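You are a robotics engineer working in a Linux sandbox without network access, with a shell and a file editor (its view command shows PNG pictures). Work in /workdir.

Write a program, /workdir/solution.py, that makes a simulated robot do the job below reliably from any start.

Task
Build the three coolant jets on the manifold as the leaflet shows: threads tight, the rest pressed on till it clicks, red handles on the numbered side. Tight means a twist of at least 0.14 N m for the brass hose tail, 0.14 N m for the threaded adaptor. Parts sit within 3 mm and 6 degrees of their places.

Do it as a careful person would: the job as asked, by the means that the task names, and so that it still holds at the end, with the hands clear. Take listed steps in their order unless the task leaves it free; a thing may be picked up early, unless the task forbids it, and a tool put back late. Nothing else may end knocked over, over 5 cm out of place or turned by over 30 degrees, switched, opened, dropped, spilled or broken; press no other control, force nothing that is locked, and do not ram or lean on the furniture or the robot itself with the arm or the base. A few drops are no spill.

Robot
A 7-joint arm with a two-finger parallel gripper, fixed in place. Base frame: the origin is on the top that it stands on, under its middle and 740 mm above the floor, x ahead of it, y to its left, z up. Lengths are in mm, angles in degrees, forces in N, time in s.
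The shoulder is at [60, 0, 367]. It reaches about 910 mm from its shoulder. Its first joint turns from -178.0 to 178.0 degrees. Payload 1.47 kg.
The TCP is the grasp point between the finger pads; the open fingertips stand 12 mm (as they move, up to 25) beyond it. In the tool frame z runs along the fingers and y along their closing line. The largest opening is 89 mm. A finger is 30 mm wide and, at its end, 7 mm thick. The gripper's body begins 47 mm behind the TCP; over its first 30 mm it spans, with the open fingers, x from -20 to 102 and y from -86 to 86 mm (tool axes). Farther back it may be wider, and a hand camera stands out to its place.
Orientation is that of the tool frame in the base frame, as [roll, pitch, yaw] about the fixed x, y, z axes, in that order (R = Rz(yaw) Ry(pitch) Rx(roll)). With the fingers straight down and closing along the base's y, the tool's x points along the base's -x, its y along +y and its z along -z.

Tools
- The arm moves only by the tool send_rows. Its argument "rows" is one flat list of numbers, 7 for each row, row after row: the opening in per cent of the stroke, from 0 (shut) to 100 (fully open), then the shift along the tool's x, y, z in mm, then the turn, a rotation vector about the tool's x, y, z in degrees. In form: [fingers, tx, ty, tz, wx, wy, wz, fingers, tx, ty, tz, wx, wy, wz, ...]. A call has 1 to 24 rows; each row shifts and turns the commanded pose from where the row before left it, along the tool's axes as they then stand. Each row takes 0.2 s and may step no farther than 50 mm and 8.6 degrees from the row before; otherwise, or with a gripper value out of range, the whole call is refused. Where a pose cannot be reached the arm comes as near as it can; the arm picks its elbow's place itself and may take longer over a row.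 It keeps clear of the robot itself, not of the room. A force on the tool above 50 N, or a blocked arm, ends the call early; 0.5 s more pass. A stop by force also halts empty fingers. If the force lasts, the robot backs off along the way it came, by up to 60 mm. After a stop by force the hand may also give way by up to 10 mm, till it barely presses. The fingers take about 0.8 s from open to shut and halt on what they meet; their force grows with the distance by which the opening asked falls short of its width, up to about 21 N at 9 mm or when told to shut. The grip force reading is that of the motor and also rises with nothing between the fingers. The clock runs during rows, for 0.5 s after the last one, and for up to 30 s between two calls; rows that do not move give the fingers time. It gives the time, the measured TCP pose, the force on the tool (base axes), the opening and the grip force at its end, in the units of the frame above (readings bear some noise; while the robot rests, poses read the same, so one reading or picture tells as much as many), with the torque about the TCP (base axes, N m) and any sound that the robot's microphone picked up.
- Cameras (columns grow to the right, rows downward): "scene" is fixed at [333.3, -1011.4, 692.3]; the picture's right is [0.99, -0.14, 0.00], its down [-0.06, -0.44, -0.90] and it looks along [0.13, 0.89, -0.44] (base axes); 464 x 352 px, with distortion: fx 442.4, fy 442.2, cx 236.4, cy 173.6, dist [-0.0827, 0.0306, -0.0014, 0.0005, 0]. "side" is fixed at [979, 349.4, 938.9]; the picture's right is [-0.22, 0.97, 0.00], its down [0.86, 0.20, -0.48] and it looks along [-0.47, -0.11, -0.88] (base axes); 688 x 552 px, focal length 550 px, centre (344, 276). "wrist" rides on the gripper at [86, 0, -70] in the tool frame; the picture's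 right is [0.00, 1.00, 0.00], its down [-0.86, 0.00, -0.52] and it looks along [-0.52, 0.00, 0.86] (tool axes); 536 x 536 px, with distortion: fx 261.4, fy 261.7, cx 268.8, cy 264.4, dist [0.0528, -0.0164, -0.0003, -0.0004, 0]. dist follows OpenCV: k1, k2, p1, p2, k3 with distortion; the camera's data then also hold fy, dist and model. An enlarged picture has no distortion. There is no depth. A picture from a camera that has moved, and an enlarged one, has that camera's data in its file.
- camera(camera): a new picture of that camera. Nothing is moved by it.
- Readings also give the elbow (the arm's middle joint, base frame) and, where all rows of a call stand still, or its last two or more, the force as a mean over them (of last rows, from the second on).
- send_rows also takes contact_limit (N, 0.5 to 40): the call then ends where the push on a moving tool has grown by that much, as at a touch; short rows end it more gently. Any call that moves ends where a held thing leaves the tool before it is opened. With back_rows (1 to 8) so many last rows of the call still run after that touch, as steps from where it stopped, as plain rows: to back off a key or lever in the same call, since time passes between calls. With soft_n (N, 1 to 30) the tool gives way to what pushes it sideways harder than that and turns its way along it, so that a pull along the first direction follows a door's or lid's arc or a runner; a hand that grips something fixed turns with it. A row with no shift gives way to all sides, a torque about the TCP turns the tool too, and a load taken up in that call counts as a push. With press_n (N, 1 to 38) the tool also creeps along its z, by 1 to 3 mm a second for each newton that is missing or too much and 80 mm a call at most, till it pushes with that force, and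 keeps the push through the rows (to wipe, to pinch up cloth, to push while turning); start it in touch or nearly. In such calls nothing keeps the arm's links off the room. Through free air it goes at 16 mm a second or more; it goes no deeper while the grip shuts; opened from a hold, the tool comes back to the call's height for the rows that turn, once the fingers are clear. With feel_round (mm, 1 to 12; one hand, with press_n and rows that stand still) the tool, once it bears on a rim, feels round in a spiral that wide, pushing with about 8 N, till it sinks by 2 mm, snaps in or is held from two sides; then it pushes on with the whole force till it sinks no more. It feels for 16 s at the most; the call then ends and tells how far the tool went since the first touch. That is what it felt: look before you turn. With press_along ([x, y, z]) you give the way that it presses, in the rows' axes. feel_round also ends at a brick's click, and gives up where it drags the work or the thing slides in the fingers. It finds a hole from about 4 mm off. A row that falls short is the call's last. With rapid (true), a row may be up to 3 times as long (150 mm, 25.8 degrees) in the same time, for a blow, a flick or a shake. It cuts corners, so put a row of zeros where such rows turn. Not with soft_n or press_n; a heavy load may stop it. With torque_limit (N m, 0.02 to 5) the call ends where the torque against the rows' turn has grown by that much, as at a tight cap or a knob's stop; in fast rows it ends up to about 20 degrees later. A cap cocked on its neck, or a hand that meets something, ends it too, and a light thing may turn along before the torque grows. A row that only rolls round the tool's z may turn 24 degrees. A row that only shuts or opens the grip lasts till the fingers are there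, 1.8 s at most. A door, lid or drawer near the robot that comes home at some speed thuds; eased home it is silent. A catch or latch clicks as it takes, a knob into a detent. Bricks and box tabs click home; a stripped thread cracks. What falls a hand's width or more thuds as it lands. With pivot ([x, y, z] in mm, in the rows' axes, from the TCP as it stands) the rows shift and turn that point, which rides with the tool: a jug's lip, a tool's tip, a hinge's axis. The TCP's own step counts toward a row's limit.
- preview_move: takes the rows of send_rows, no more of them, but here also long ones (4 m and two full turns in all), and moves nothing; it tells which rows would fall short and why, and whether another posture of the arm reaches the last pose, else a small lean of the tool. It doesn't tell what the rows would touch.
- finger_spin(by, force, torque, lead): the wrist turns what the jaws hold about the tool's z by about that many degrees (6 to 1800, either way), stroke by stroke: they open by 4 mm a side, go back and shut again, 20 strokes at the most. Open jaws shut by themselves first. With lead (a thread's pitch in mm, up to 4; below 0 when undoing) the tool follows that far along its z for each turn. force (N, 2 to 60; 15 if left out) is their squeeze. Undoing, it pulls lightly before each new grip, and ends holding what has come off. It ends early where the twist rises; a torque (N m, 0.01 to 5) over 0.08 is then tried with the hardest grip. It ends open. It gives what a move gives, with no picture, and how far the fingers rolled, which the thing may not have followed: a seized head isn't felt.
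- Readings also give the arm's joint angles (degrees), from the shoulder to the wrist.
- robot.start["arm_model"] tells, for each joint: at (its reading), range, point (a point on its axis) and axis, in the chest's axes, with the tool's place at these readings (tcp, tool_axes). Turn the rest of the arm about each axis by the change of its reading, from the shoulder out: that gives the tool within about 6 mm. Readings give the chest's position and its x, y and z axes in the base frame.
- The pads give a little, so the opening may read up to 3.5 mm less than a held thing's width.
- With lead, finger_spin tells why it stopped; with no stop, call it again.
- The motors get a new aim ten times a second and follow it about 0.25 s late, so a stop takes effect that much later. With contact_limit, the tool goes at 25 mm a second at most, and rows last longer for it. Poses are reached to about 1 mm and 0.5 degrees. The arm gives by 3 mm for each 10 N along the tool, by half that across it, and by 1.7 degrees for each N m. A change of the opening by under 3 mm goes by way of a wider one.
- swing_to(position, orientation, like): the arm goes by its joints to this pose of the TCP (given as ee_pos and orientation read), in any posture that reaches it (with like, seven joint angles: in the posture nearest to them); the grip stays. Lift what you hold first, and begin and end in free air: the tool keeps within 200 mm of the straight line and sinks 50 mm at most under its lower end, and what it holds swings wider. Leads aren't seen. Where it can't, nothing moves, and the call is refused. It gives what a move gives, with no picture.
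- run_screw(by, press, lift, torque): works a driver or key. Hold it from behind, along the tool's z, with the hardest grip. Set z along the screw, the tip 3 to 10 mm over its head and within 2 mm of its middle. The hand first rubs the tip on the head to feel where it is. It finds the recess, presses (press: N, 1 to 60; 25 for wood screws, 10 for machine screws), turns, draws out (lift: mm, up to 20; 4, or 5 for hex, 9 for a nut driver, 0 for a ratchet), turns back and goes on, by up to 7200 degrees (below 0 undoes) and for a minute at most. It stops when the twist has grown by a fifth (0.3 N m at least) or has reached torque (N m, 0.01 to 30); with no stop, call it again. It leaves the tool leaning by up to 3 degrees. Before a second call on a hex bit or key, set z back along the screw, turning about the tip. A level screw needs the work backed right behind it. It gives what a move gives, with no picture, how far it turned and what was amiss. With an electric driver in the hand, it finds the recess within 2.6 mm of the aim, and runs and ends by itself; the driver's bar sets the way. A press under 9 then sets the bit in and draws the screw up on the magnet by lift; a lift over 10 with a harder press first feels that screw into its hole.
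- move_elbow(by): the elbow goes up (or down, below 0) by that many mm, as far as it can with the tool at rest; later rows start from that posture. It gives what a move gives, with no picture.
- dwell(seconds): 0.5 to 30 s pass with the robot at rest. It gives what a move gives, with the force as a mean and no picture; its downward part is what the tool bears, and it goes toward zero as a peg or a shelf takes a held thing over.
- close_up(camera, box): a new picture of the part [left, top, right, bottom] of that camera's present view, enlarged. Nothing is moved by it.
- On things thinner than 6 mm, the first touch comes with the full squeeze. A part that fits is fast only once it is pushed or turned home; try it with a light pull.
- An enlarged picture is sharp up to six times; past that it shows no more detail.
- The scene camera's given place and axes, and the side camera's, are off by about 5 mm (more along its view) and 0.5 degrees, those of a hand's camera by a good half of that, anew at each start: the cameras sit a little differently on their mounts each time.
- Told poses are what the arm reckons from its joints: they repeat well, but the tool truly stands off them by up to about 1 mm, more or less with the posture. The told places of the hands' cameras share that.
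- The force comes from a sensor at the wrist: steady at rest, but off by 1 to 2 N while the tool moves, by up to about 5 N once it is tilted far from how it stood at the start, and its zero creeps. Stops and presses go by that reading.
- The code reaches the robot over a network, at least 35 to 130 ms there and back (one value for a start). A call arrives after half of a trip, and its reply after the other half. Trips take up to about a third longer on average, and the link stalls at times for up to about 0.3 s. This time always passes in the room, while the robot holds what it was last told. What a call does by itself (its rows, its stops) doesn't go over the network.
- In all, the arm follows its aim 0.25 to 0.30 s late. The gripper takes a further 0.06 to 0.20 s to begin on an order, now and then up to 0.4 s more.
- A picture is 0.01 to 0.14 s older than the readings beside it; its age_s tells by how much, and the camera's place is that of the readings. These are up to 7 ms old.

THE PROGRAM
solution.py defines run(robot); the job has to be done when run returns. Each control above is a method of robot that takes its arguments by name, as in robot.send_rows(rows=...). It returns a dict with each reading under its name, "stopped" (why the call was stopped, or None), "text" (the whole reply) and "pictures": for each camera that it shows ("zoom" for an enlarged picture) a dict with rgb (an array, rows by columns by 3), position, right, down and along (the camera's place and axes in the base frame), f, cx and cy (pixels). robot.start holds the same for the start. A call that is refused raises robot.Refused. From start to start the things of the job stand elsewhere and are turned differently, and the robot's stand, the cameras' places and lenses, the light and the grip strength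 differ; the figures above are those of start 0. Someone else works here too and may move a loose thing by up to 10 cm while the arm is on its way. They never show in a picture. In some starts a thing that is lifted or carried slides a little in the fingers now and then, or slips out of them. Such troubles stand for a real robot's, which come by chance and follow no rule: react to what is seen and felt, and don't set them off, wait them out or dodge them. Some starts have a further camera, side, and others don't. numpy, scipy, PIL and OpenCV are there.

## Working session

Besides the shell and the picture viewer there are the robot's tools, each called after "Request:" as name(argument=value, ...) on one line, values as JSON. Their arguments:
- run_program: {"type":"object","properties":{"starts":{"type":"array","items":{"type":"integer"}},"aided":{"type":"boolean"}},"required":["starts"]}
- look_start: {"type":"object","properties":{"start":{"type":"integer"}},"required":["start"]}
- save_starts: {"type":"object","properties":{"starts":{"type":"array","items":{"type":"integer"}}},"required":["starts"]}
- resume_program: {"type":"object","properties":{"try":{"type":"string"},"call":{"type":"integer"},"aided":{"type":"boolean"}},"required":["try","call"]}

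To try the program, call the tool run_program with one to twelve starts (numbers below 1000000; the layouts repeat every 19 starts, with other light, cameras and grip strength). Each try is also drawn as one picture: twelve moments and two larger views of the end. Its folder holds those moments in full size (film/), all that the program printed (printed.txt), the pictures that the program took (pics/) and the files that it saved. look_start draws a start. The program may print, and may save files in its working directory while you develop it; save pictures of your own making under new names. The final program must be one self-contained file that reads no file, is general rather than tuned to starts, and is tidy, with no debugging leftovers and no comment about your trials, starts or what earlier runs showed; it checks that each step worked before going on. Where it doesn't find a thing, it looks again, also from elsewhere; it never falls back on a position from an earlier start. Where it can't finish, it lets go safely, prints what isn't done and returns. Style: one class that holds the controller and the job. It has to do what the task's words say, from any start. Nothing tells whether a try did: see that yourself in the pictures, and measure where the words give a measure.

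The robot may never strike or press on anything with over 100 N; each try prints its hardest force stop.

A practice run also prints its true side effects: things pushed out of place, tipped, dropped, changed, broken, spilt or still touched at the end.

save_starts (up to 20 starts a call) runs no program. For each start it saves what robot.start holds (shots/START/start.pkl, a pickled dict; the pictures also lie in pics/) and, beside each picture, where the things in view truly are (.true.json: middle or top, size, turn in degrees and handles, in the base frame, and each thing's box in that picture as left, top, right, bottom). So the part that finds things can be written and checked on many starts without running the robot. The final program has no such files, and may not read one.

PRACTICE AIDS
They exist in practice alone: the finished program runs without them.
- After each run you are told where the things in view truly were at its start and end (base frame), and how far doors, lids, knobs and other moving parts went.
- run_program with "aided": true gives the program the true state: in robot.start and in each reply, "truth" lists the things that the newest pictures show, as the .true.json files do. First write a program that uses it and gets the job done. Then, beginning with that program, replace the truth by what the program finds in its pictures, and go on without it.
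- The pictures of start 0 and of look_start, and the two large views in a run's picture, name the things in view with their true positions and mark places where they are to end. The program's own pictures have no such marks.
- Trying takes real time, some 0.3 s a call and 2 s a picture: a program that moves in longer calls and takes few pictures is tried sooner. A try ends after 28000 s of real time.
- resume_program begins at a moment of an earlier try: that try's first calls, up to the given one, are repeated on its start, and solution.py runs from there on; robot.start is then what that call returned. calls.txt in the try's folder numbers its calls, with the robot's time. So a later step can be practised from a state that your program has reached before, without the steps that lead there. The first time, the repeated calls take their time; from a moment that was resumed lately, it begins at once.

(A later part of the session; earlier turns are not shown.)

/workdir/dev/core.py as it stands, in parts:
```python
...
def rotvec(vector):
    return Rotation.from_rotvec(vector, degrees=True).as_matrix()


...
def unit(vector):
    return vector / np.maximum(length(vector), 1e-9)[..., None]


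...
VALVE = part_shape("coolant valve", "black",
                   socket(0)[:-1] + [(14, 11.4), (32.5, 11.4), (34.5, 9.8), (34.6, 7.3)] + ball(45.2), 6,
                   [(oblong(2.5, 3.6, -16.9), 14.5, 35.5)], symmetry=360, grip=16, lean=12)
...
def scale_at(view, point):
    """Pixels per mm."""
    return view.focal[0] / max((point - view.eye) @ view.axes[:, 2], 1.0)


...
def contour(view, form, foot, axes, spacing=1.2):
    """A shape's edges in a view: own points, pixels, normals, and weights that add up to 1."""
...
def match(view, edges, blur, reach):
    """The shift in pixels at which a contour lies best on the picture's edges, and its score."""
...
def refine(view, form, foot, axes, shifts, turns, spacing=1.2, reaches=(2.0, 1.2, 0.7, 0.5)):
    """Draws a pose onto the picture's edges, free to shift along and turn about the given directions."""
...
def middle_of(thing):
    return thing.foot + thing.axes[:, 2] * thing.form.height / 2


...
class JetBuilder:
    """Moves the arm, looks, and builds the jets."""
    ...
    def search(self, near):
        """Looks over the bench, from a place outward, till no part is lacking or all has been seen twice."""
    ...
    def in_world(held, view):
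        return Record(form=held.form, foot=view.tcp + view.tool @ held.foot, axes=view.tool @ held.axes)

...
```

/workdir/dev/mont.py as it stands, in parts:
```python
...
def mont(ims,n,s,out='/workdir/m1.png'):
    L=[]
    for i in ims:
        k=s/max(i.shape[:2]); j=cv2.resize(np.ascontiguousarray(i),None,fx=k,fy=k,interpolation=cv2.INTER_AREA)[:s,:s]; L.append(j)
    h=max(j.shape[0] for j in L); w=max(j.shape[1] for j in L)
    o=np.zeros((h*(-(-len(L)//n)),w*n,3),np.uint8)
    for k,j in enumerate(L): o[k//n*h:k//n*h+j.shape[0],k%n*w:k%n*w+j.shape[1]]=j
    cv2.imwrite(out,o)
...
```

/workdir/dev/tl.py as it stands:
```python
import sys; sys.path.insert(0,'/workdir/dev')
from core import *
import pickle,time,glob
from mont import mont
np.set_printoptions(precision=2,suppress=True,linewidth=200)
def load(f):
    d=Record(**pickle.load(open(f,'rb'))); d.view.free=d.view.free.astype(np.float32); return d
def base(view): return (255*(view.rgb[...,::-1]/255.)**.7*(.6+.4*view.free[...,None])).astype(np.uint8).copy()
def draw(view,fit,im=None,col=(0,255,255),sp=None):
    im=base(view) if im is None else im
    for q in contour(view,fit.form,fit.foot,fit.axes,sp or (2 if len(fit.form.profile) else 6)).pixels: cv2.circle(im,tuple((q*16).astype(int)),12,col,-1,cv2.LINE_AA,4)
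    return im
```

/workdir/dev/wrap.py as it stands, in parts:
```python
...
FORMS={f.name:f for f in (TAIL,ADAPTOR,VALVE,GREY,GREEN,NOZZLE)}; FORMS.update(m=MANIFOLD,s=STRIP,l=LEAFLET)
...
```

```bash
cd /workdir; sed -n 325,420p runs/037_start207/calls.txt | cut -c1-200; ls runs/037_start207 runs/037_start207/pics | tail -30; cat dev/t_v.py; cat dev/wrap.py
```

```text
325 746.9 s send_rows
326 747.9 s send_rows
327 748.9 s send_rows
328 749.8 s send_rows
329 751.0 s send_rows
330 752.8 s send_rows
331 752.9 s close_up
332 756.4 s send_rows
333 757.4 s send_rows
334 758.5 s preview_move
335 764.0 s send_rows
336 767.2 s send_rows
337 767.3 s close_up
338 793.6 s preview_move
339 795.2 s send_rows
340 795.2 s close_up
341 816.8 s preview_move
342 820.8 s send_rows
343 820.8 s close_up
344 833.7 s preview_move
345 836.7 s send_rows
346 836.8 s close_up
347 849.0 s preview_move
348 850.4 s send_rows
349 853.9 s send_rows
350 855.1 s send_rows
351 857.2 s send_rows
352 859.7 s dwell
353 861.9 s send_rows
354 863.3 s send_rows
355 864.3 s preview_move
356 869.7 s send_rows
357 871.5 s send_rows
358 871.5 s close_up
359 890.3 s preview_move
360 892.1 s send_rows
361 892.2 s close_up
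362 914.1 s swing_to
363 916.2 s send_rows
364 916.2 s preview_move
365 919.2 s send_rows
366 919.3 s close_up
367 923.4 s preview_move
368 924.8 s send_rows
369 928.2 s send_rows
370 929.6 s send_rows
371 931.5 s send_rows
372 931.6 s preview_move
373 934.2 s send_rows
374 934.3 s close_up
375 944.2 s send_rows
376 946.4 s send_rows
377 946.4 s preview_move
378 948.5 s send_rows
379 950.8 s send_rows
380 953.3 s send_rows
381 955.6 s send_rows
382 957.9 s send_rows
383 960.1 s send_rows
384 962.4 s send_rows
385 964.6 s send_rows
386 966.9 s send_rows
387 969.1 s send_rows
388 971.4 s send_rows
389 973.6 s send_rows
390 975.9 s send_rows
391 979.1 s preview_move
392 983.9 s send_rows
393 985.1 s send_rows
394 985.2 s close_up
395 1002.9 s send_rows
322_zoom.json
322_zoom.png
327_zoom.json
327_zoom.png
335_zoom.json
335_zoom.png
346_zoom.json
346_zoom.png
354_zoom.json
354_zoom.png
368_zoom.json
368_zoom.png
374_zoom.json
374_zoom.png
378_zoom.json
378_zoom.png
381_zoom.json
381_zoom.png
385_zoom.json
385_zoom.png
397_zoom.json
397_zoom.png
401_zoom.json
401_zoom.png
406_zoom.json
406_zoom.png
414_zoom.json
414_zoom.png
448_zoom.json
448_zoom.png
# show views with known loose (cyan), truth centres (red) : t_v.py run n n n
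from t_b import *
run=sys.argv[1]; ims=[]
for n in map(int,sys.argv[2:]):
    d=load('/workdir/runs/%s/v%03d.pkl'%(run,n)); v=d.view; im=base(v)
    for p in d.loose:
        p.form=FORMS[p.form]
        if (p.foot-v.eye)@v.axes[:,2]>30 and in_sight(v,project(v,middle_of(p))[None])[0]: draw(v,p,im,(255,255,0),4)
    for t in d.truth or []:
        if t['name'] in FORMS: cv2.circle(im,tuple(project(v,np.array(t['centre'],float)).astype(int).tolist()),3,(0,0,255),-1)
    cv2.putText(im,'v%d #%d'%(n,d.call),(5,20),0,.7,(0,255,0),2); ims.append(im)
    y=heading(v.tool[:,1])-90; print(n,'tcp',v.tcp,'yaw %.0f tilt %.0f'%(y,np.degrees(np.arctan2(-v.tool[:,2]@level(y),-v.tool[2,2]))),'target',d.target,'gap',d.gap)
mont(ims,min(len(ims),4 if len(ims)>6 else 3),400 if len(ims)>6 else 480)
import sys,pickle,time,os
sys.path.insert(0,'/workdir/dev')
import core
from core import *
LOG=open('log.txt','a')
def log(*a): print(*a,file=LOG,flush=True)
core.print=lambda *a: (log('>>>',*a),print(*a) if not str(a[0]).startswith('Trying') else None)
np.set_printoptions(precision=1,suppress=True,linewidth=200)
def slim(t): return None if t is None else Record(**{k:(v.name if k=='form' else v) for k,v in vars(t).items() if k not in('view','fit')})
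def lean(ax): return round(float(np.degrees(np.arccos(min(1,ax[2,2])))),1)
T0=time.time()
FORMS={f.name:f for f in (TAIL,ADAPTOR,VALVE,GREY,GREEN,NOZZLE)}; FORMS.update(m=MANIFOLD,s=STRIP,l=LEAFLET)
class Dev(JetBuilder):
    nview=0; ncall=0; truth=None; verbose=False
    def call(s,control,**k):
        j0=s.joints; r=super().call(control,**k); s.ncall+=1
        if control in('finger_spin','swing_to'): log('   ',control,j0.round(),'->',s.joints.round(),s.state['elbow'],'t',s.state['time'])
        if r.get('truth') and r['pictures']: s.truth=r['truth']
        if control=='preview_move' and 'would fall short' in r['text']: log('   preview:',r['text'][:160].replace('\n','|'))
        extra=[l[:120].replace('; the commanded pose is now the measured one','') for l in r['text'].split('\n') if l and not l.startswith(('time','ee_pos','orient','ft_','finger_gap','gripper_f','joint','elbow','chest','mean force','stops so far','force, mean','hardest press'))]
        st=[l for l in r['text'].split('\n') if l.startswith('stops so far')]
        if st and st!=getattr(s,'stops',None): s.stops=st; extra+=['STOP '+st[0]]
        extra=['TOUCH' if 'changed by as much' in l else l for l in extra]
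        if 'ee_pos' in r and (extra or 'press_n' in k): log('   #%d'%s.ncall,control[:6],r.get('ee_pos'),r.get('ft_force'),r.get('finger_gap'),extra)
        return r
    def snap(s,target,half,fingers=True):
        v=super().snap(target,half,fingers); s.nview+=1; v.n=s.nview
        pickle.dump(dict(view=Record(**{**vars(v),'free':v.free.astype(np.uint8)}),truth=s.truth,target=target,half=half,manifold=s.manifold,call=s.ncall,mount=s.mount,error=s.mount_error,held=slim(s.held),gap=s.state['finger_gap'],loose=[slim(p) for p in s.loose],built=[[slim(p) for p in q.parts] for q in s.ports]),open('v%03d.pkl'%s.nview,'wb'))
        return v
    def err(s,p):
        if not s.truth: return ''
        c=middle_of(p)-(p.axes[:,1]*3.5 if p.form is VALVE else 0)
        t=min((t for t in s.truth if t['name']==p.form.name),key=lambda t:length(t['centre']-c),default=None)
        return '' if t is None else 'err %s yaw %.0f/%s tilt %s/%s'%(c-t['centre'],heading(p.axes[:,0]),t['yaw'],lean(p.axes),t['tilt'])
    def find_fixtures(s):
        ok=super().find_fixtures(); m=s.manifold
        if ok: log('man',m.foot,heading(m.axes[:,0]).round(2),s.mount_error.round(2).tolist(),'strip',s.strip and round(s.strip.score,2),'leaflet',s.leaflet and round(s.leaflet.score,2)); pickle.dump((m,s.strip,s.leaflet,s.mount_error),open('fix.pkl','wb'))
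        return ok
    def search(s,near):
        n=s.nview; super().search(near); log('search v%d..%d loose %d lacking %s'%(n+1,s.nview,len(s.loose),[f.name for f in s.lacking()]))
    def add(s,port,form):
        n=[p is port for p in s.ports].index(True); s.save()
        log('==',form.name,n,'#%d t=%.0f real=%.0f'%(s.ncall,s.state['time'],time.time()-T0)); return super().add(port,form)
    def approach(s,part,*a):
        g=super().approach(part,*a); s.last=(g,part); return g
    def pick(s,part):
        super().pick(part); g,p=s.last
        log(' pick v%d #%d'%(s.nview,s.ncall),p.foot,round(getattr(p,'score',0),2),s.err(p),'| pose',g.pose[3:],'gt',g.grip.tilt,'direct' if s.held.direct else 'RELAY','gap',s.held.width,'foot',s.held.foot)
    def shove(s,part):
        a=middle_of(part); r=super().shove(part); log(' shove #%d'%s.ncall,s.on_manifold(a),'->',s.on_manifold(middle_of(part)),'pose',s.pose); return r
    def check_held(s,view):
        f=s.held.foot.copy(); sc=super().check_held(view)
        log(' held v%d %.2f'%(view.n,sc),'moved',s.held.foot-f,'J',s.joints.round().astype(int).tolist(),s.err(s.in_world(s.held,view))); return sc
    def put_down(s,**k):
        super().put_down(**k); log(' put #%d'%s.ncall,s.loose[-1].foot)
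    def check_top(s,p,seat):
        r=super().check_top(p,seat)
        log(' top v%d #%d'%(s.nview,s.ncall),r and (p.foot-seat,s.err(p))); return r
    def tighten(s,part):
        t=s.state['time']; r=super().tighten(part); log('  tighten',r,part.turned,s.state['ft_torque'],'%.0fs'%(s.state['time']-t)); return r
    def nudge(s,shift):
        super().nudge(shift)
        if s.verbose: log('      n',shift,s.tcp,s.force,(np.array(s.state['ft_torque'])*100).round())
        s.peak=np.maximum(s.peak,[length(s.force[:2]-s.slack[:2]),s.force[2]-s.slack[2]]); s.steps+=1
    peak=np.zeros(2); slack=np.zeros(3); steps=0
    def push(s,home,hardest):
        s.peak=np.zeros(2); s.slack=s.force; s.steps=0; r=super().push(home,hardest); log('  push',r,s.steps,'peak',s.peak,'at',s.tcp-home,'left',s.force-s.slack); return r
    def save(s):
        class P(pickle.Pickler):
            def persistent_id(_,o):
                if isinstance(o,Record):
                    if hasattr(o,'cache') and o is not s.lens: return 'view'
                    return next((k for k,f in FORMS.items() if f is o),None)
        d={k:v for k,v in vars(s).items() if k not in('robot','grips','skins','state','last')}
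        P(open('ck%03d.pkl'%s.ncall,'wb')).dump(d)
def resumed(robot,run,call):
    class U(pickle.Unpickler):
        def persistent_load(_,k): return FORMS.get(k)
    s=Dev.__new__(Dev); vars(s).update(U(open('/workdir/runs/%s/ck%03d.pkl'%(run,call),'rb')).load())
    s.clicks=s.pops=0; s.failed=[]; s.misses=0; s.robot=robot; s.state=robot.start; s.skins={}; s.grips={f.name:grips_of(f) for f,_ in STEPS}
    if 'ee_pos' not in s.state: s.call('dwell',seconds=.5)
    return s
def go_on(s):
    for k,(form,numbers) in enumerate(STEPS):
        for n in numbers:
            if len(s.ports[n].parts)<max(k,1) and not s.add(s.ports[n],form): log('FAILED'); return
```

View /workdir/runs/037_start207/film.png

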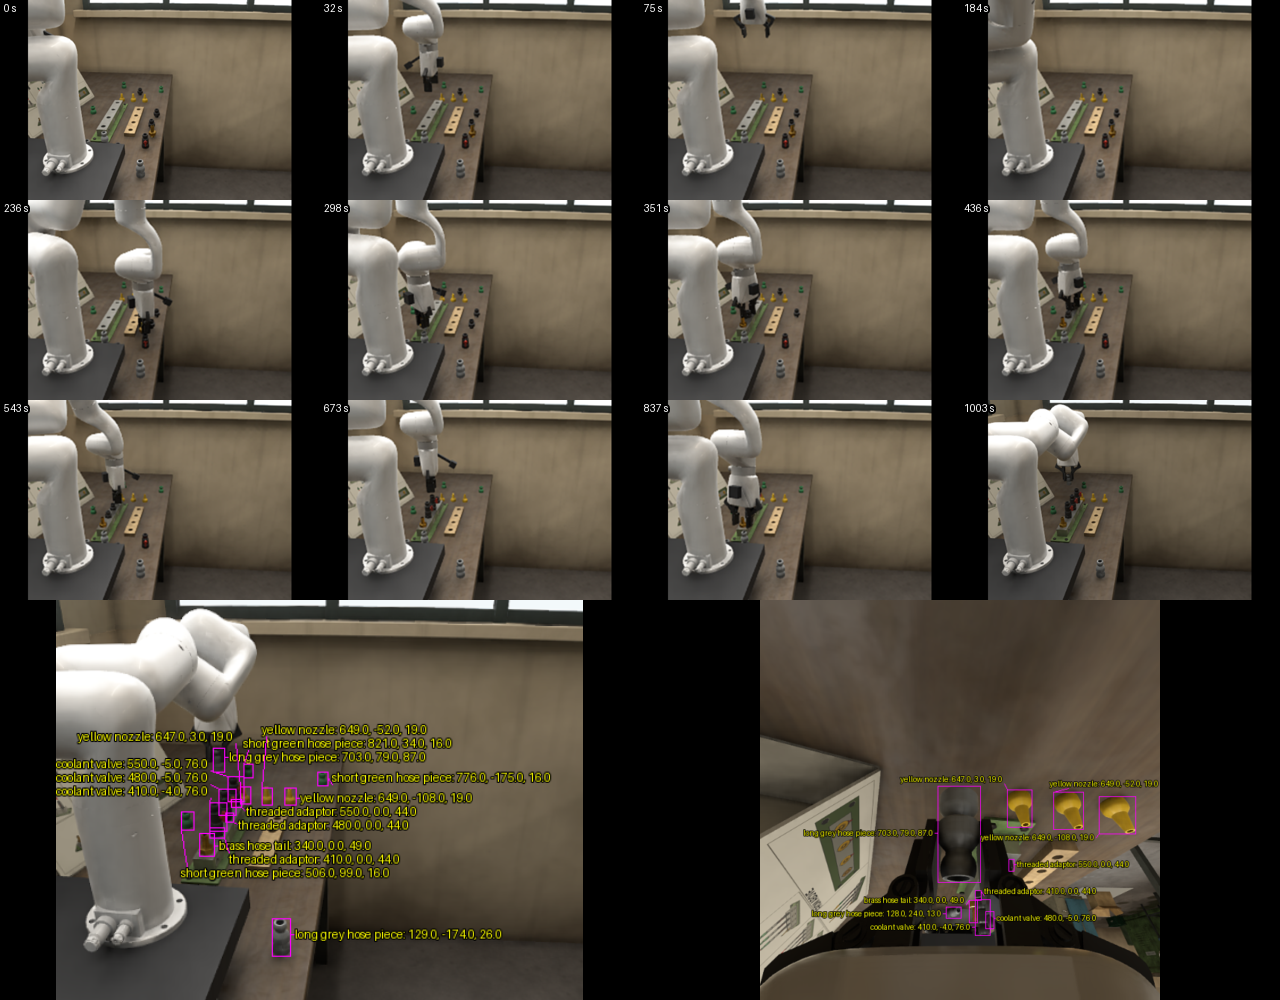

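```bash
cd /workdir/dev; python t_v.py 037_start207 46 47 48 49 50 51 52 53 54
```

```text
46 tcp [ 258.2 -151.3  238.4] yaw -97 tilt 28 target [271.65 -24.78  21.  ] gap 44.8
47 tcp [ 279.9 -169.2  300.5] yaw -96 tilt 28 target [294.53 -24.93  15.  ] gap 44.4
48 tcp [552.7 -43.8 327.4] yaw -185 tilt 13 target [619.57 -49.37  15.  ] gap 44.4
49 tcp [270.  -25.  103.9] yaw -195 tilt -12 target [271.46 -25.22  26.25] gap 44.8
50 tcp [ 255.9 -151.4  231.7] yaw -97 tilt 28 target [269.9 -24.5  15. ] gap 45.6
51 tcp [ 311.1 -119.   298.9] yaw -84 tilt 28 target [294.44  25.07  15.  ] gap 45.6
52 tcp [212.7  17.8 104.2] yaw -165 tilt -24 target [213.62  17.92  26.25] gap 42.4
53 tcp [374.4 125.1 103.5] yaw -158 tilt -24 target [374.27 125.21  45.  ] gap 25.6
54 tcp [686.8  78.4  92.9] yaw -173 tilt 45 target [704.35  80.77  45.  ] gap 25.6
```

View /workdir/m1.png

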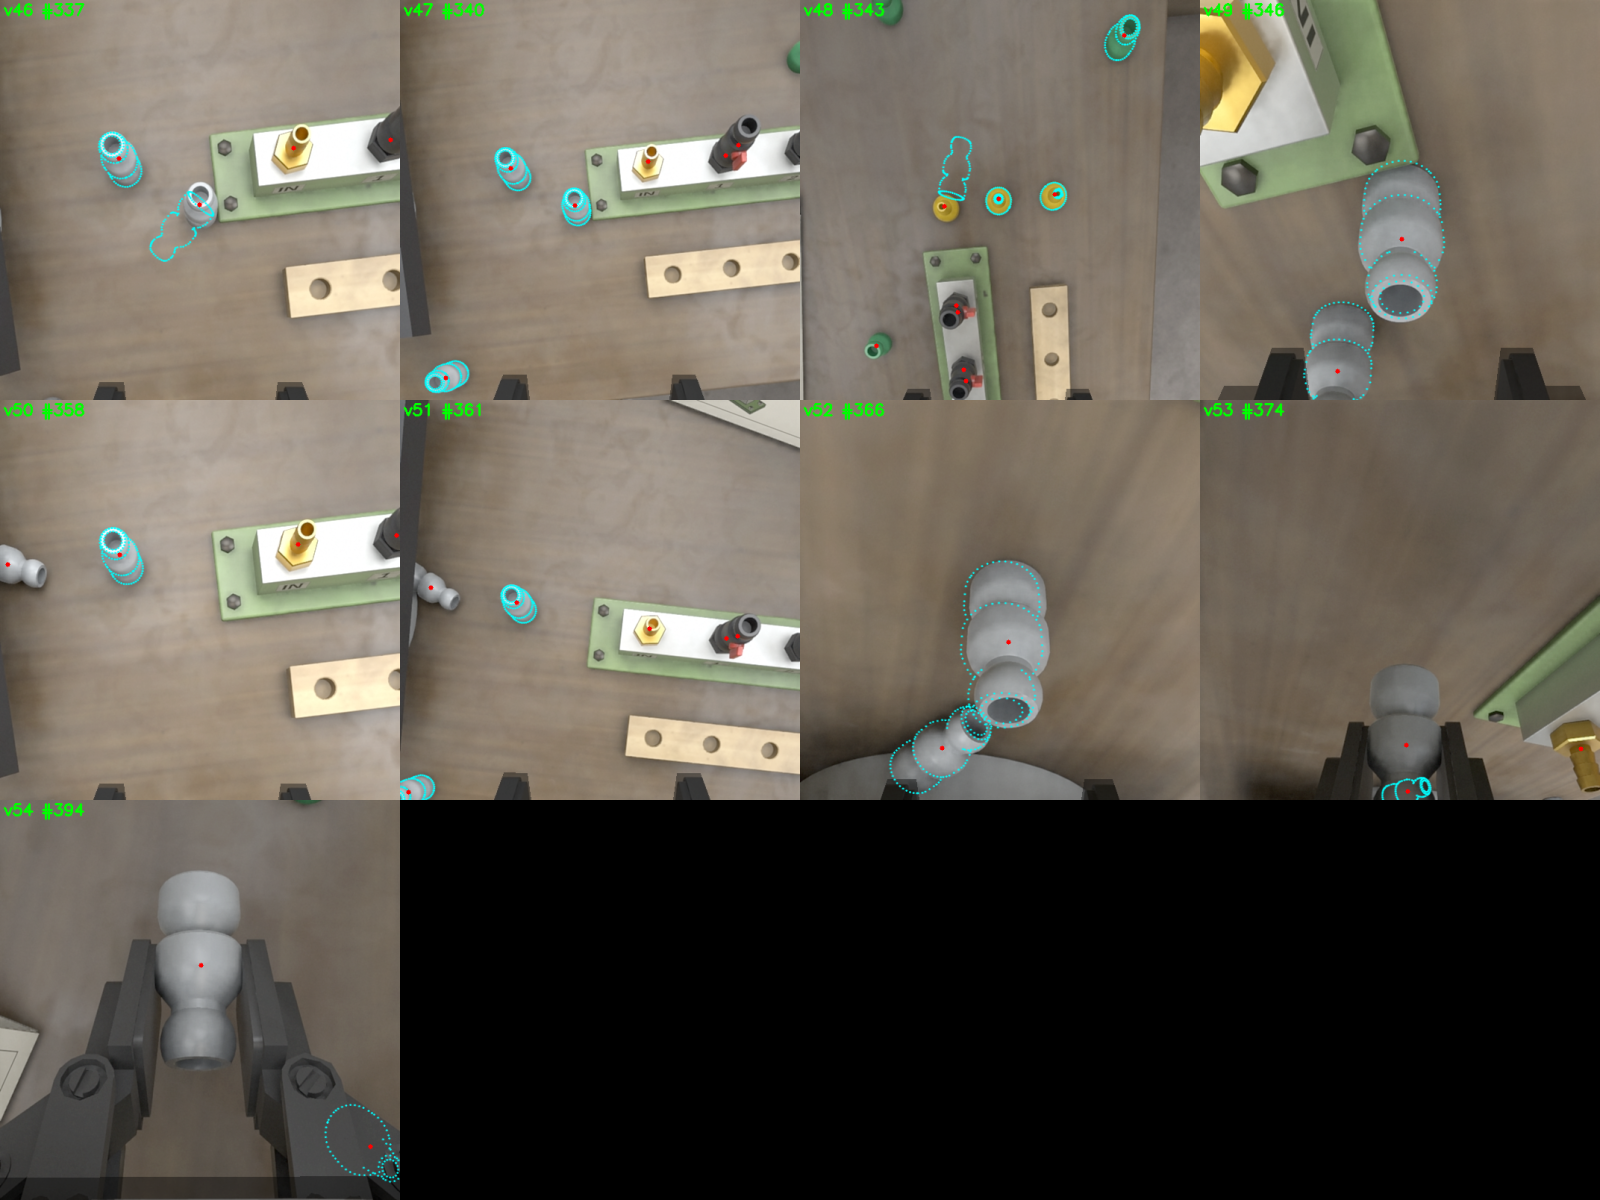

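```bash
cd /workdir/dev; cat src/30_vision.py | sed -n 1,260p
```

```text
# Pictures

def make_view(picture):
    axes = np.array([picture["right"], picture["down"], picture["along"]], float).T
    return Record(rgb=np.asarray(picture["rgb"]), eye=np.array(picture["position"], float), axes=axes,
                  focal=np.array([picture["f"], picture.get("fy", picture["f"])], float),
                  centre=np.array([picture["cx"], picture["cy"]], float), dist=picture.get("dist"),
                  free=None, cache={})


def project(view, points):
    local = (points - view.eye) @ view.axes
    flat = local[..., :2] / np.maximum(local[..., 2:], 1e-3)
    if view.dist is not None:
        k1, k2, p1, p2 = view.dist[:4]
        x, y = np.moveaxis(np.clip(flat, -1.8, 1.8), -1, 0)
        r2 = x * x + y * y
        gain = 1 + k1 * r2 + k2 * r2 * r2
        flat = np.stack([x * gain + 2 * p1 * x * y + p2 * (r2 + 2 * x * x),
                         y * gain + 2 * p2 * x * y + p1 * (r2 + 2 * y * y)], -1)
    return np.clip(flat * view.focal + view.centre, -2e4, 2e4)


def on_plane(view, pixels, z):
    """Where these pixels of an undistorted view meet the level plane at height z."""
    flat = (np.asarray(pixels, float) - view.centre) / view.focal
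    rays = np.concatenate([flat, np.ones_like(flat[..., :1])], -1) @ view.axes.T
    return view.eye + rays * ((z - view.eye[2]) / np.minimum(rays[..., 2:], -0.02))


def scale_at(view, point):
    """Pixels per mm."""
    return view.focal[0] / max((point - view.eye) @ view.axes[:, 2], 1.0)


def sample(image, pixels):
    grid = pixels.astype(np.float32).reshape(len(pixels), -1, 2)
    values = cv2.remap(image, grid[..., 0], grid[..., 1], cv2.INTER_LINEAR)
    return values.reshape(pixels.shape[:-1] + image.shape[2:])


def in_sight(view, pixels):
    free = np.ones(view.rgb.shape[:2], np.float32) if view.free is None else view.free
    return sample(free, pixels) > 0.99


def tone(rgb):
    return np.log(rgb.astype(np.float32) + 12)


def greenness(rgb):
    tones = tone(rgb)
    return tones[..., 1] - 0.7 * tones[..., 0] - 0.3 * tones[..., 2]


def gradients(view, blur):
    """Colour gradients, and a field of doubled edge directions that saturates above the grain."""
    blur = float(np.clip(round(blur * 2) / 2, 0.7, 4))
    if blur not in view.cache:
        smooth = cv2.GaussianBlur(tone(view.rgb), (0, 0), blur)
        gx, gy = cv2.Sobel(smooth, -1, 1, 0), cv2.Sobel(smooth, -1, 0, 1)
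        xx, yy, xy = (gx * gx).sum(2), (gy * gy).sum(2), (gx * gy).sum(2)
        floor = 8 * np.median(xx + yy) + 0.004 / blur ** 2
        field = np.dstack([xx - yy, 2 * xy]) / (xx + yy + floor)[..., None]
        if view.free is not None:
            field *= view.free[..., None]
        view.cache[blur] = Record(gx=gx, gy=gy, floor=floor, field=field.astype(np.float32))
    return view.cache[blur]


def contour(view, form, foot, axes, spacing=1.2):
    """A shape's edges in a view: own points, pixels, normals, and weights that add up to 1."""
    points, tangents = outline(form, (view.eye - foot) @ axes, spacing)
    pixels = project(view, points @ axes.T + foot)
    along = project(view, (points + 0.1 * tangents) @ axes.T + foot) - pixels
    normals = unit(along)[:, ::-1] * [1, -1]
    return Record(points=points, pixels=pixels, normals=normals, weights=length(along) / length(along).sum(),
                  doubled=np.c_[normals[:, 0] ** 2 - normals[:, 1] ** 2, 2 * normals.prod(1)])


def match(view, edges, blur, reach):
    """The shift in pixels at which a contour lies best on the picture's edges, and its score."""
    field = gradients(view, blur).field
    step = max(1.0, blur * 0.8)
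    offsets = np.arange(-int(reach / step), int(reach / step) + 1) * step
    shifts = np.stack(np.meshgrid(offsets, offsets), -1).reshape(-1, 2)
    shifts = shifts[length(shifts) <= reach + 1e-6]
    values = sample(field, shifts[:, None] + edges.pixels)
    scores = values.reshape(len(shifts), -1) @ (edges.doubled * edges.weights[:, None]).ravel().astype(np.float32)
    return shifts[scores.argmax()], float(scores.max())


def agreement(view, edges, blur):
    """How well the unhidden part of a contour lies on edges (at most 1)."""
    weights = edges.weights * in_sight(view, edges.pixels)
    values = (sample(gradients(view, blur).field, edges.pixels) * edges.doubled).sum(1)
    return float(values @ weights / max(weights.sum(), 0.6))


def nearest_edges(view, edges, blur, reach):
    """For each contour point the picture's edge next to it, and a weight for how clear that is."""
    grads = gradients(view, blur)
    offsets = np.linspace(-reach, reach, 25)
    pixels = edges.pixels[:, None] + offsets[:, None] * edges.normals[:, None]
    across = length(sample(grads.gx, pixels) * edges.normals[:, None, :1]
                    + sample(grads.gy, pixels) * edges.normals[:, None, 1:])
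    peaks = (across[:, 1:-1] >= across[:, :-2]) & (across[:, 1:-1] > across[:, 2:])
    merit = peaks * np.sqrt(across[:, 1:-1]) * np.exp(-(offsets[1:-1] / reach) ** 2 * 1.5)
    best, rows = merit.argmax(1) + 1, np.arange(len(pixels))
    before, top, after = (across[rows, best + k] for k in (-1, 0, 1))
    fine = np.clip(0.5 * (after - before) / np.maximum(2 * top - before - after, 1e-6), -0.5, 0.5)
    found = pixels[rows, best] + (fine * (offsets[1] - offsets[0]))[:, None] * edges.normals
    clear = np.clip((sample(grads.field, found) * edges.doubled).sum(1), 0, 1)
    return found, clear * edges.weights * peaks.any(1) * in_sight(view, found)


def refine(view, form, foot, axes, shifts, turns, spacing=1.2, reaches=(2.0, 1.2, 0.7, 0.5)):
    """Draws a pose onto the picture's edges, free to shift along and turn about the given directions."""
    pivot = UP * getattr(form, "height", 0) / 2
    scale = scale_at(view, foot + axes @ pivot)
    blur = 0.2 * scale
    shifts, turns = np.reshape(shifts, (-1, 3)), np.reshape(turns, (-1, 3))
    for reach in reaches:
        edges = contour(view, form, foot, axes, spacing)
        reach = max(reach * scale, 1.5 + reach)
        found, weights = nearest_edges(view, edges, blur, reach)
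        middle = foot + axes @ pivot
        arms = (edges.points - pivot) @ axes.T
        moves = [np.tile(way, (len(arms), 1)) for way in shifts] + [np.cross(way, arms) / 12 for way in turns]
        slopes = np.stack([((project(view, middle + arms + 0.1 * move) - edges.pixels) * edges.normals).sum(1)
                           for move in moves], 1) * 10
        errors = ((found - edges.pixels) * edges.normals).sum(1)
        change = np.zeros(len(moves))
        for width in (0.6, 0.4, 0.25, 0.25):
            robust = weights / (1 + ((errors - slopes @ change) / (width * reach)) ** 2)
            normal = slopes.T @ (slopes * robust[:, None]) + np.eye(len(moves)) * 1e-4 * scale ** 2
            change = np.linalg.solve(normal, slopes.T @ (robust * errors))
        axes = rotvec(np.degrees(change[len(shifts):] @ turns / 12)) @ axes
        foot = middle + change[:len(shifts)] @ shifts - axes @ pivot
    score = agreement(view, contour(view, form, foot, axes, spacing), blur)
    return Record(form=form, foot=foot, axes=axes, score=score)


def seek(view, form, poses, reach, spacing=1.5, grain=0.5, keep=1):
    """Slides each pose over the level plane to where it matches best; gives the best few."""
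    results = []
    for foot, axes in poses:
        middle = foot + axes[:, 2] * getattr(form, "height", 0) / 2
        scale = scale_at(view, middle)
        shift, score = match(view, contour(view, form, foot, axes, spacing), grain * scale, reach * scale)
        moved = on_plane(view, project(view, middle) + shift, middle[2]) - middle
        results.append(Record(form=form, foot=foot + moved, axes=axes, score=score))
    return sorted(results, key=lambda fit: -fit.score)[:keep]


def green_bars(view, shoulder):
    """Places within reach where a view shows a green bar like the manifold's plate: (score, middle, yaw)."""
    cell = 4.0
    steps = np.arange(-210, 210) * cell
    grid = np.dstack([*np.meshgrid(steps + shoulder[0], steps + shoulder[1]), np.full((420, 420), PLATE_TOP)])
    pixels = project(view, grid)
    seen = in_sight(view, pixels) & (unit(grid - view.eye) @ view.axes[:, 2] > 0.5)
    if seen.sum() < 100:
        return []
    green = sample(greenness(view.rgb), pixels)
    green = np.clip(cv2.GaussianBlur((green - np.median(green[seen])) * seen, (0, 0), 1), 0, 0.25)
    window = np.dstack(np.meshgrid(np.arange(-50, 51), np.arange(-50, 51))) * cell
    yaws = np.arange(0, 180, 5.0)
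    scores = []
    for yaw in yaws:
        along, across = np.moveaxis(window @ turn(2, yaw)[:2, :2], -1, 0)
        masks = [(abs(along - at) < 52) & (abs(across) < 32) for at in (-104, 0, 104)]
        masks.append((abs(along) < 195) & (abs(across) < 80) & ((abs(across) > 48) | (abs(along) > 170)))
        *thirds, around = [cv2.filter2D(green, -1, (mask / mask.sum()).astype(np.float32)) for mask in masks]
        scores.append((np.min(thirds, 0) + np.mean(thirds, 0)) / 2 - around)
    best = np.max(scores, 0) * (abs(length(grid[..., :2] - shoulder[:2]) - 460) < 260)
    bars = []
    for _ in range(2):
        i, j = np.unravel_index(best.argmax(), best.shape)
        bars.append((float(best[i, j]), grid[i, j] * [1, 1, 0], yaws[np.argmax([s[i, j] for s in scores])]))
        best[length(grid - grid[i, j]) < 160] = 0
    return bars
```

```bash
cd /workdir; grep -h "^ held" runs/0[23]*/log.txt | awk '{print}' | python -c "
import sys,re
import numpy as np
L=[l for l in sys.stdin]
print(len(L))
bad=0
for l in L:
    m=re.search(r'held v(\d+) ([\d.]+) moved \[([^\]]*)\].*err \[([^\]]*)\] yaw (\S+)/(\S+) tilt ([\d.]+)/(\d+)',l)
    if not m: continue
    sc=float(m[2]); mv=np.array(m[3].split(),float); er=np.array(m[4].split(),float); t,tt=float(m[7]),float(m[8])
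    if abs(t-tt)>8 or np.linalg.norm(mv)>9 or sc<0.5: print(sc,mv,er,t,tt)
"
```

```text
749
0.44 [-0.7 -0.2 -0.9] [ 5.9 -1.3  1.2] 1.2 1.0
0.64 [-5.3 -0.2  8.9] [-2.1  1.2 -1.2] 4.6 4.0
0.48 [-0.1 -0.2  0.4] [ 1.4  5.4 -0.9] 0.4 0.0
0.45 [-26.4   0.   -3.8] [0.7 1.  1.2] 69.1 0.0
0.76 [28.5 -0.1  7.1] [-0.8  0.8 -0.2] 69.5 70.0
0.41 [-0.3  0.5  0. ] [ 3.2 -5.5  0. ] 0.4 0.0
```

```bash
cd /workdir/dev; cat t_b.py | head -40; cat > t_held.py <<'E'
from t_b import *
import glob,core
from wrap import FORMS
def one(fn,show=False):
    d=load(fn); view=d.view; view.free=view.free.astype(np.float32); view.cache={}
    held=d.held; held.form=FORMS[held.form]; tool=view.tool
    told=JetBuilder.in_world(held,view)
    middle, ray = middle_of(told), unit(middle_of(told) - view.eye)
    scale = scale_at(view, middle)
    turns = [tool[:, 1]] + [told.axes[:, 2]] * (held.form is VALVE)
    guesses = []
    for tilt in (0, 10, -10, 20, -20, 35, -35, 50, -50, 70, -70, 90, -90):
        for depth in (0, 5, 10, -5):
            axes = rotvec(tool[:, 1] * tilt) @ told.axes
            foot = middle + ray * depth - axes[:, 2] * held.form.height / 2
            shift, score = match(view, contour(view, held.form, foot, axes), 0.5 * scale, 12 * scale)
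            guesses.append((score, foot + view.axes[:, :2] @ shift / scale, axes))
    fits = [refine(view, held.form, foot, axes, tool.T, turns) for _, foot, axes in sorted(guesses, key=lambda guess: -guess[0])[:4]]
    unslid = refine(view, held.form, told.foot, told.axes, np.eye(3)[:2], turns)
    unslid = refine(view, held.form, unslid.foot, unslid.axes, tool.T, turns, reaches=(0.7, 0.5, 0.5))
    ims=[]
    for f in [told,unslid]+fits:
        print(round(getattr(f,'score',0),2),(middle_of(f)-middle).round(1),round(np.degrees(np.arccos(min(1,f.axes[:,2]@told.axes[:,2]))),1))
        im=base(view); draw(view,f,im,(255,255,0),3); ims.append(im)
    mont(ims,3,536)
one(sys.argv[1])
E
python t_held.py ../runs/037_start207/v053.pkl
```

```text
from tl import *
FORMS={f.name:f for f in (TAIL,ADAPTOR,VALVE,GREY,GREEN,NOZZLE)}
def true_things(truth):
    out=[]
    for t in truth:
        f=FORMS.get(t['name'])
        if f is None: continue
        ax=turn(2,t['yaw']); c=np.array(t['centre'],float)
        if t['tilt']>20: out.append(Record(form=f,foot=c,axes=None,c=c)); continue
        foot=np.r_[c[:2],t['foot_top_z'][0]]
        if f is VALVE: foot=foot+ax[:,1]*3.5
        out.append(Record(form=f,foot=foot,axes=ax,c=foot+UP*f.height/2))
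    return out
if __name__=='__main__':
    S={}; B=[]
    for f in sorted(glob.glob('/workdir/runs/011_*/v00[1-9].pkl')):
        d=load(f); v=d.view
        if f[-5] in '1234': continue
        sp,b=busy_spots(v,scale_at(v,d.target),1-v.free)
        for t in true_things(d.truth):
            if t.axes is None: continue
            p=project(v,t.c)
            if p.min()<25 or p.max()>510: continue
            sh=shades(v,t)
            if sh: S.setdefault(t.form.name,[]).append(sh)
            k=length(sp-p).argmin(); B.append((b[k],length(sp[k]-p)/scale_at(v,t.c),len(sp),t.form.name,f[-20:]))
    for k,a in S.items(): print(k,len(a),np.percentile(a,[0,5,50,95,100],axis=0).T.round(2).tolist())
    B.sort(); print(*[(round(float(a),3),round(float(b),1),*c) for a,b,*c in B[:6]],sep='\n'); print(np.percentile([b[1] for b in B],[50,90,99,100]),np.percentile([b[2] for b in B],[50,90,100]))
0 [0. 0. 0.] 0.0
0.23 [1.5 0.3 0.4] 2.3
0.39 [-5.1 -2.5 -8.2] 68.3
0.45 [ 1.9  0.7 -2.7] 69.2
0.41 [-1.  -1.3 -4.8] 69.8
0.4 [ 3.1  1.  -2.2] 70.9
```

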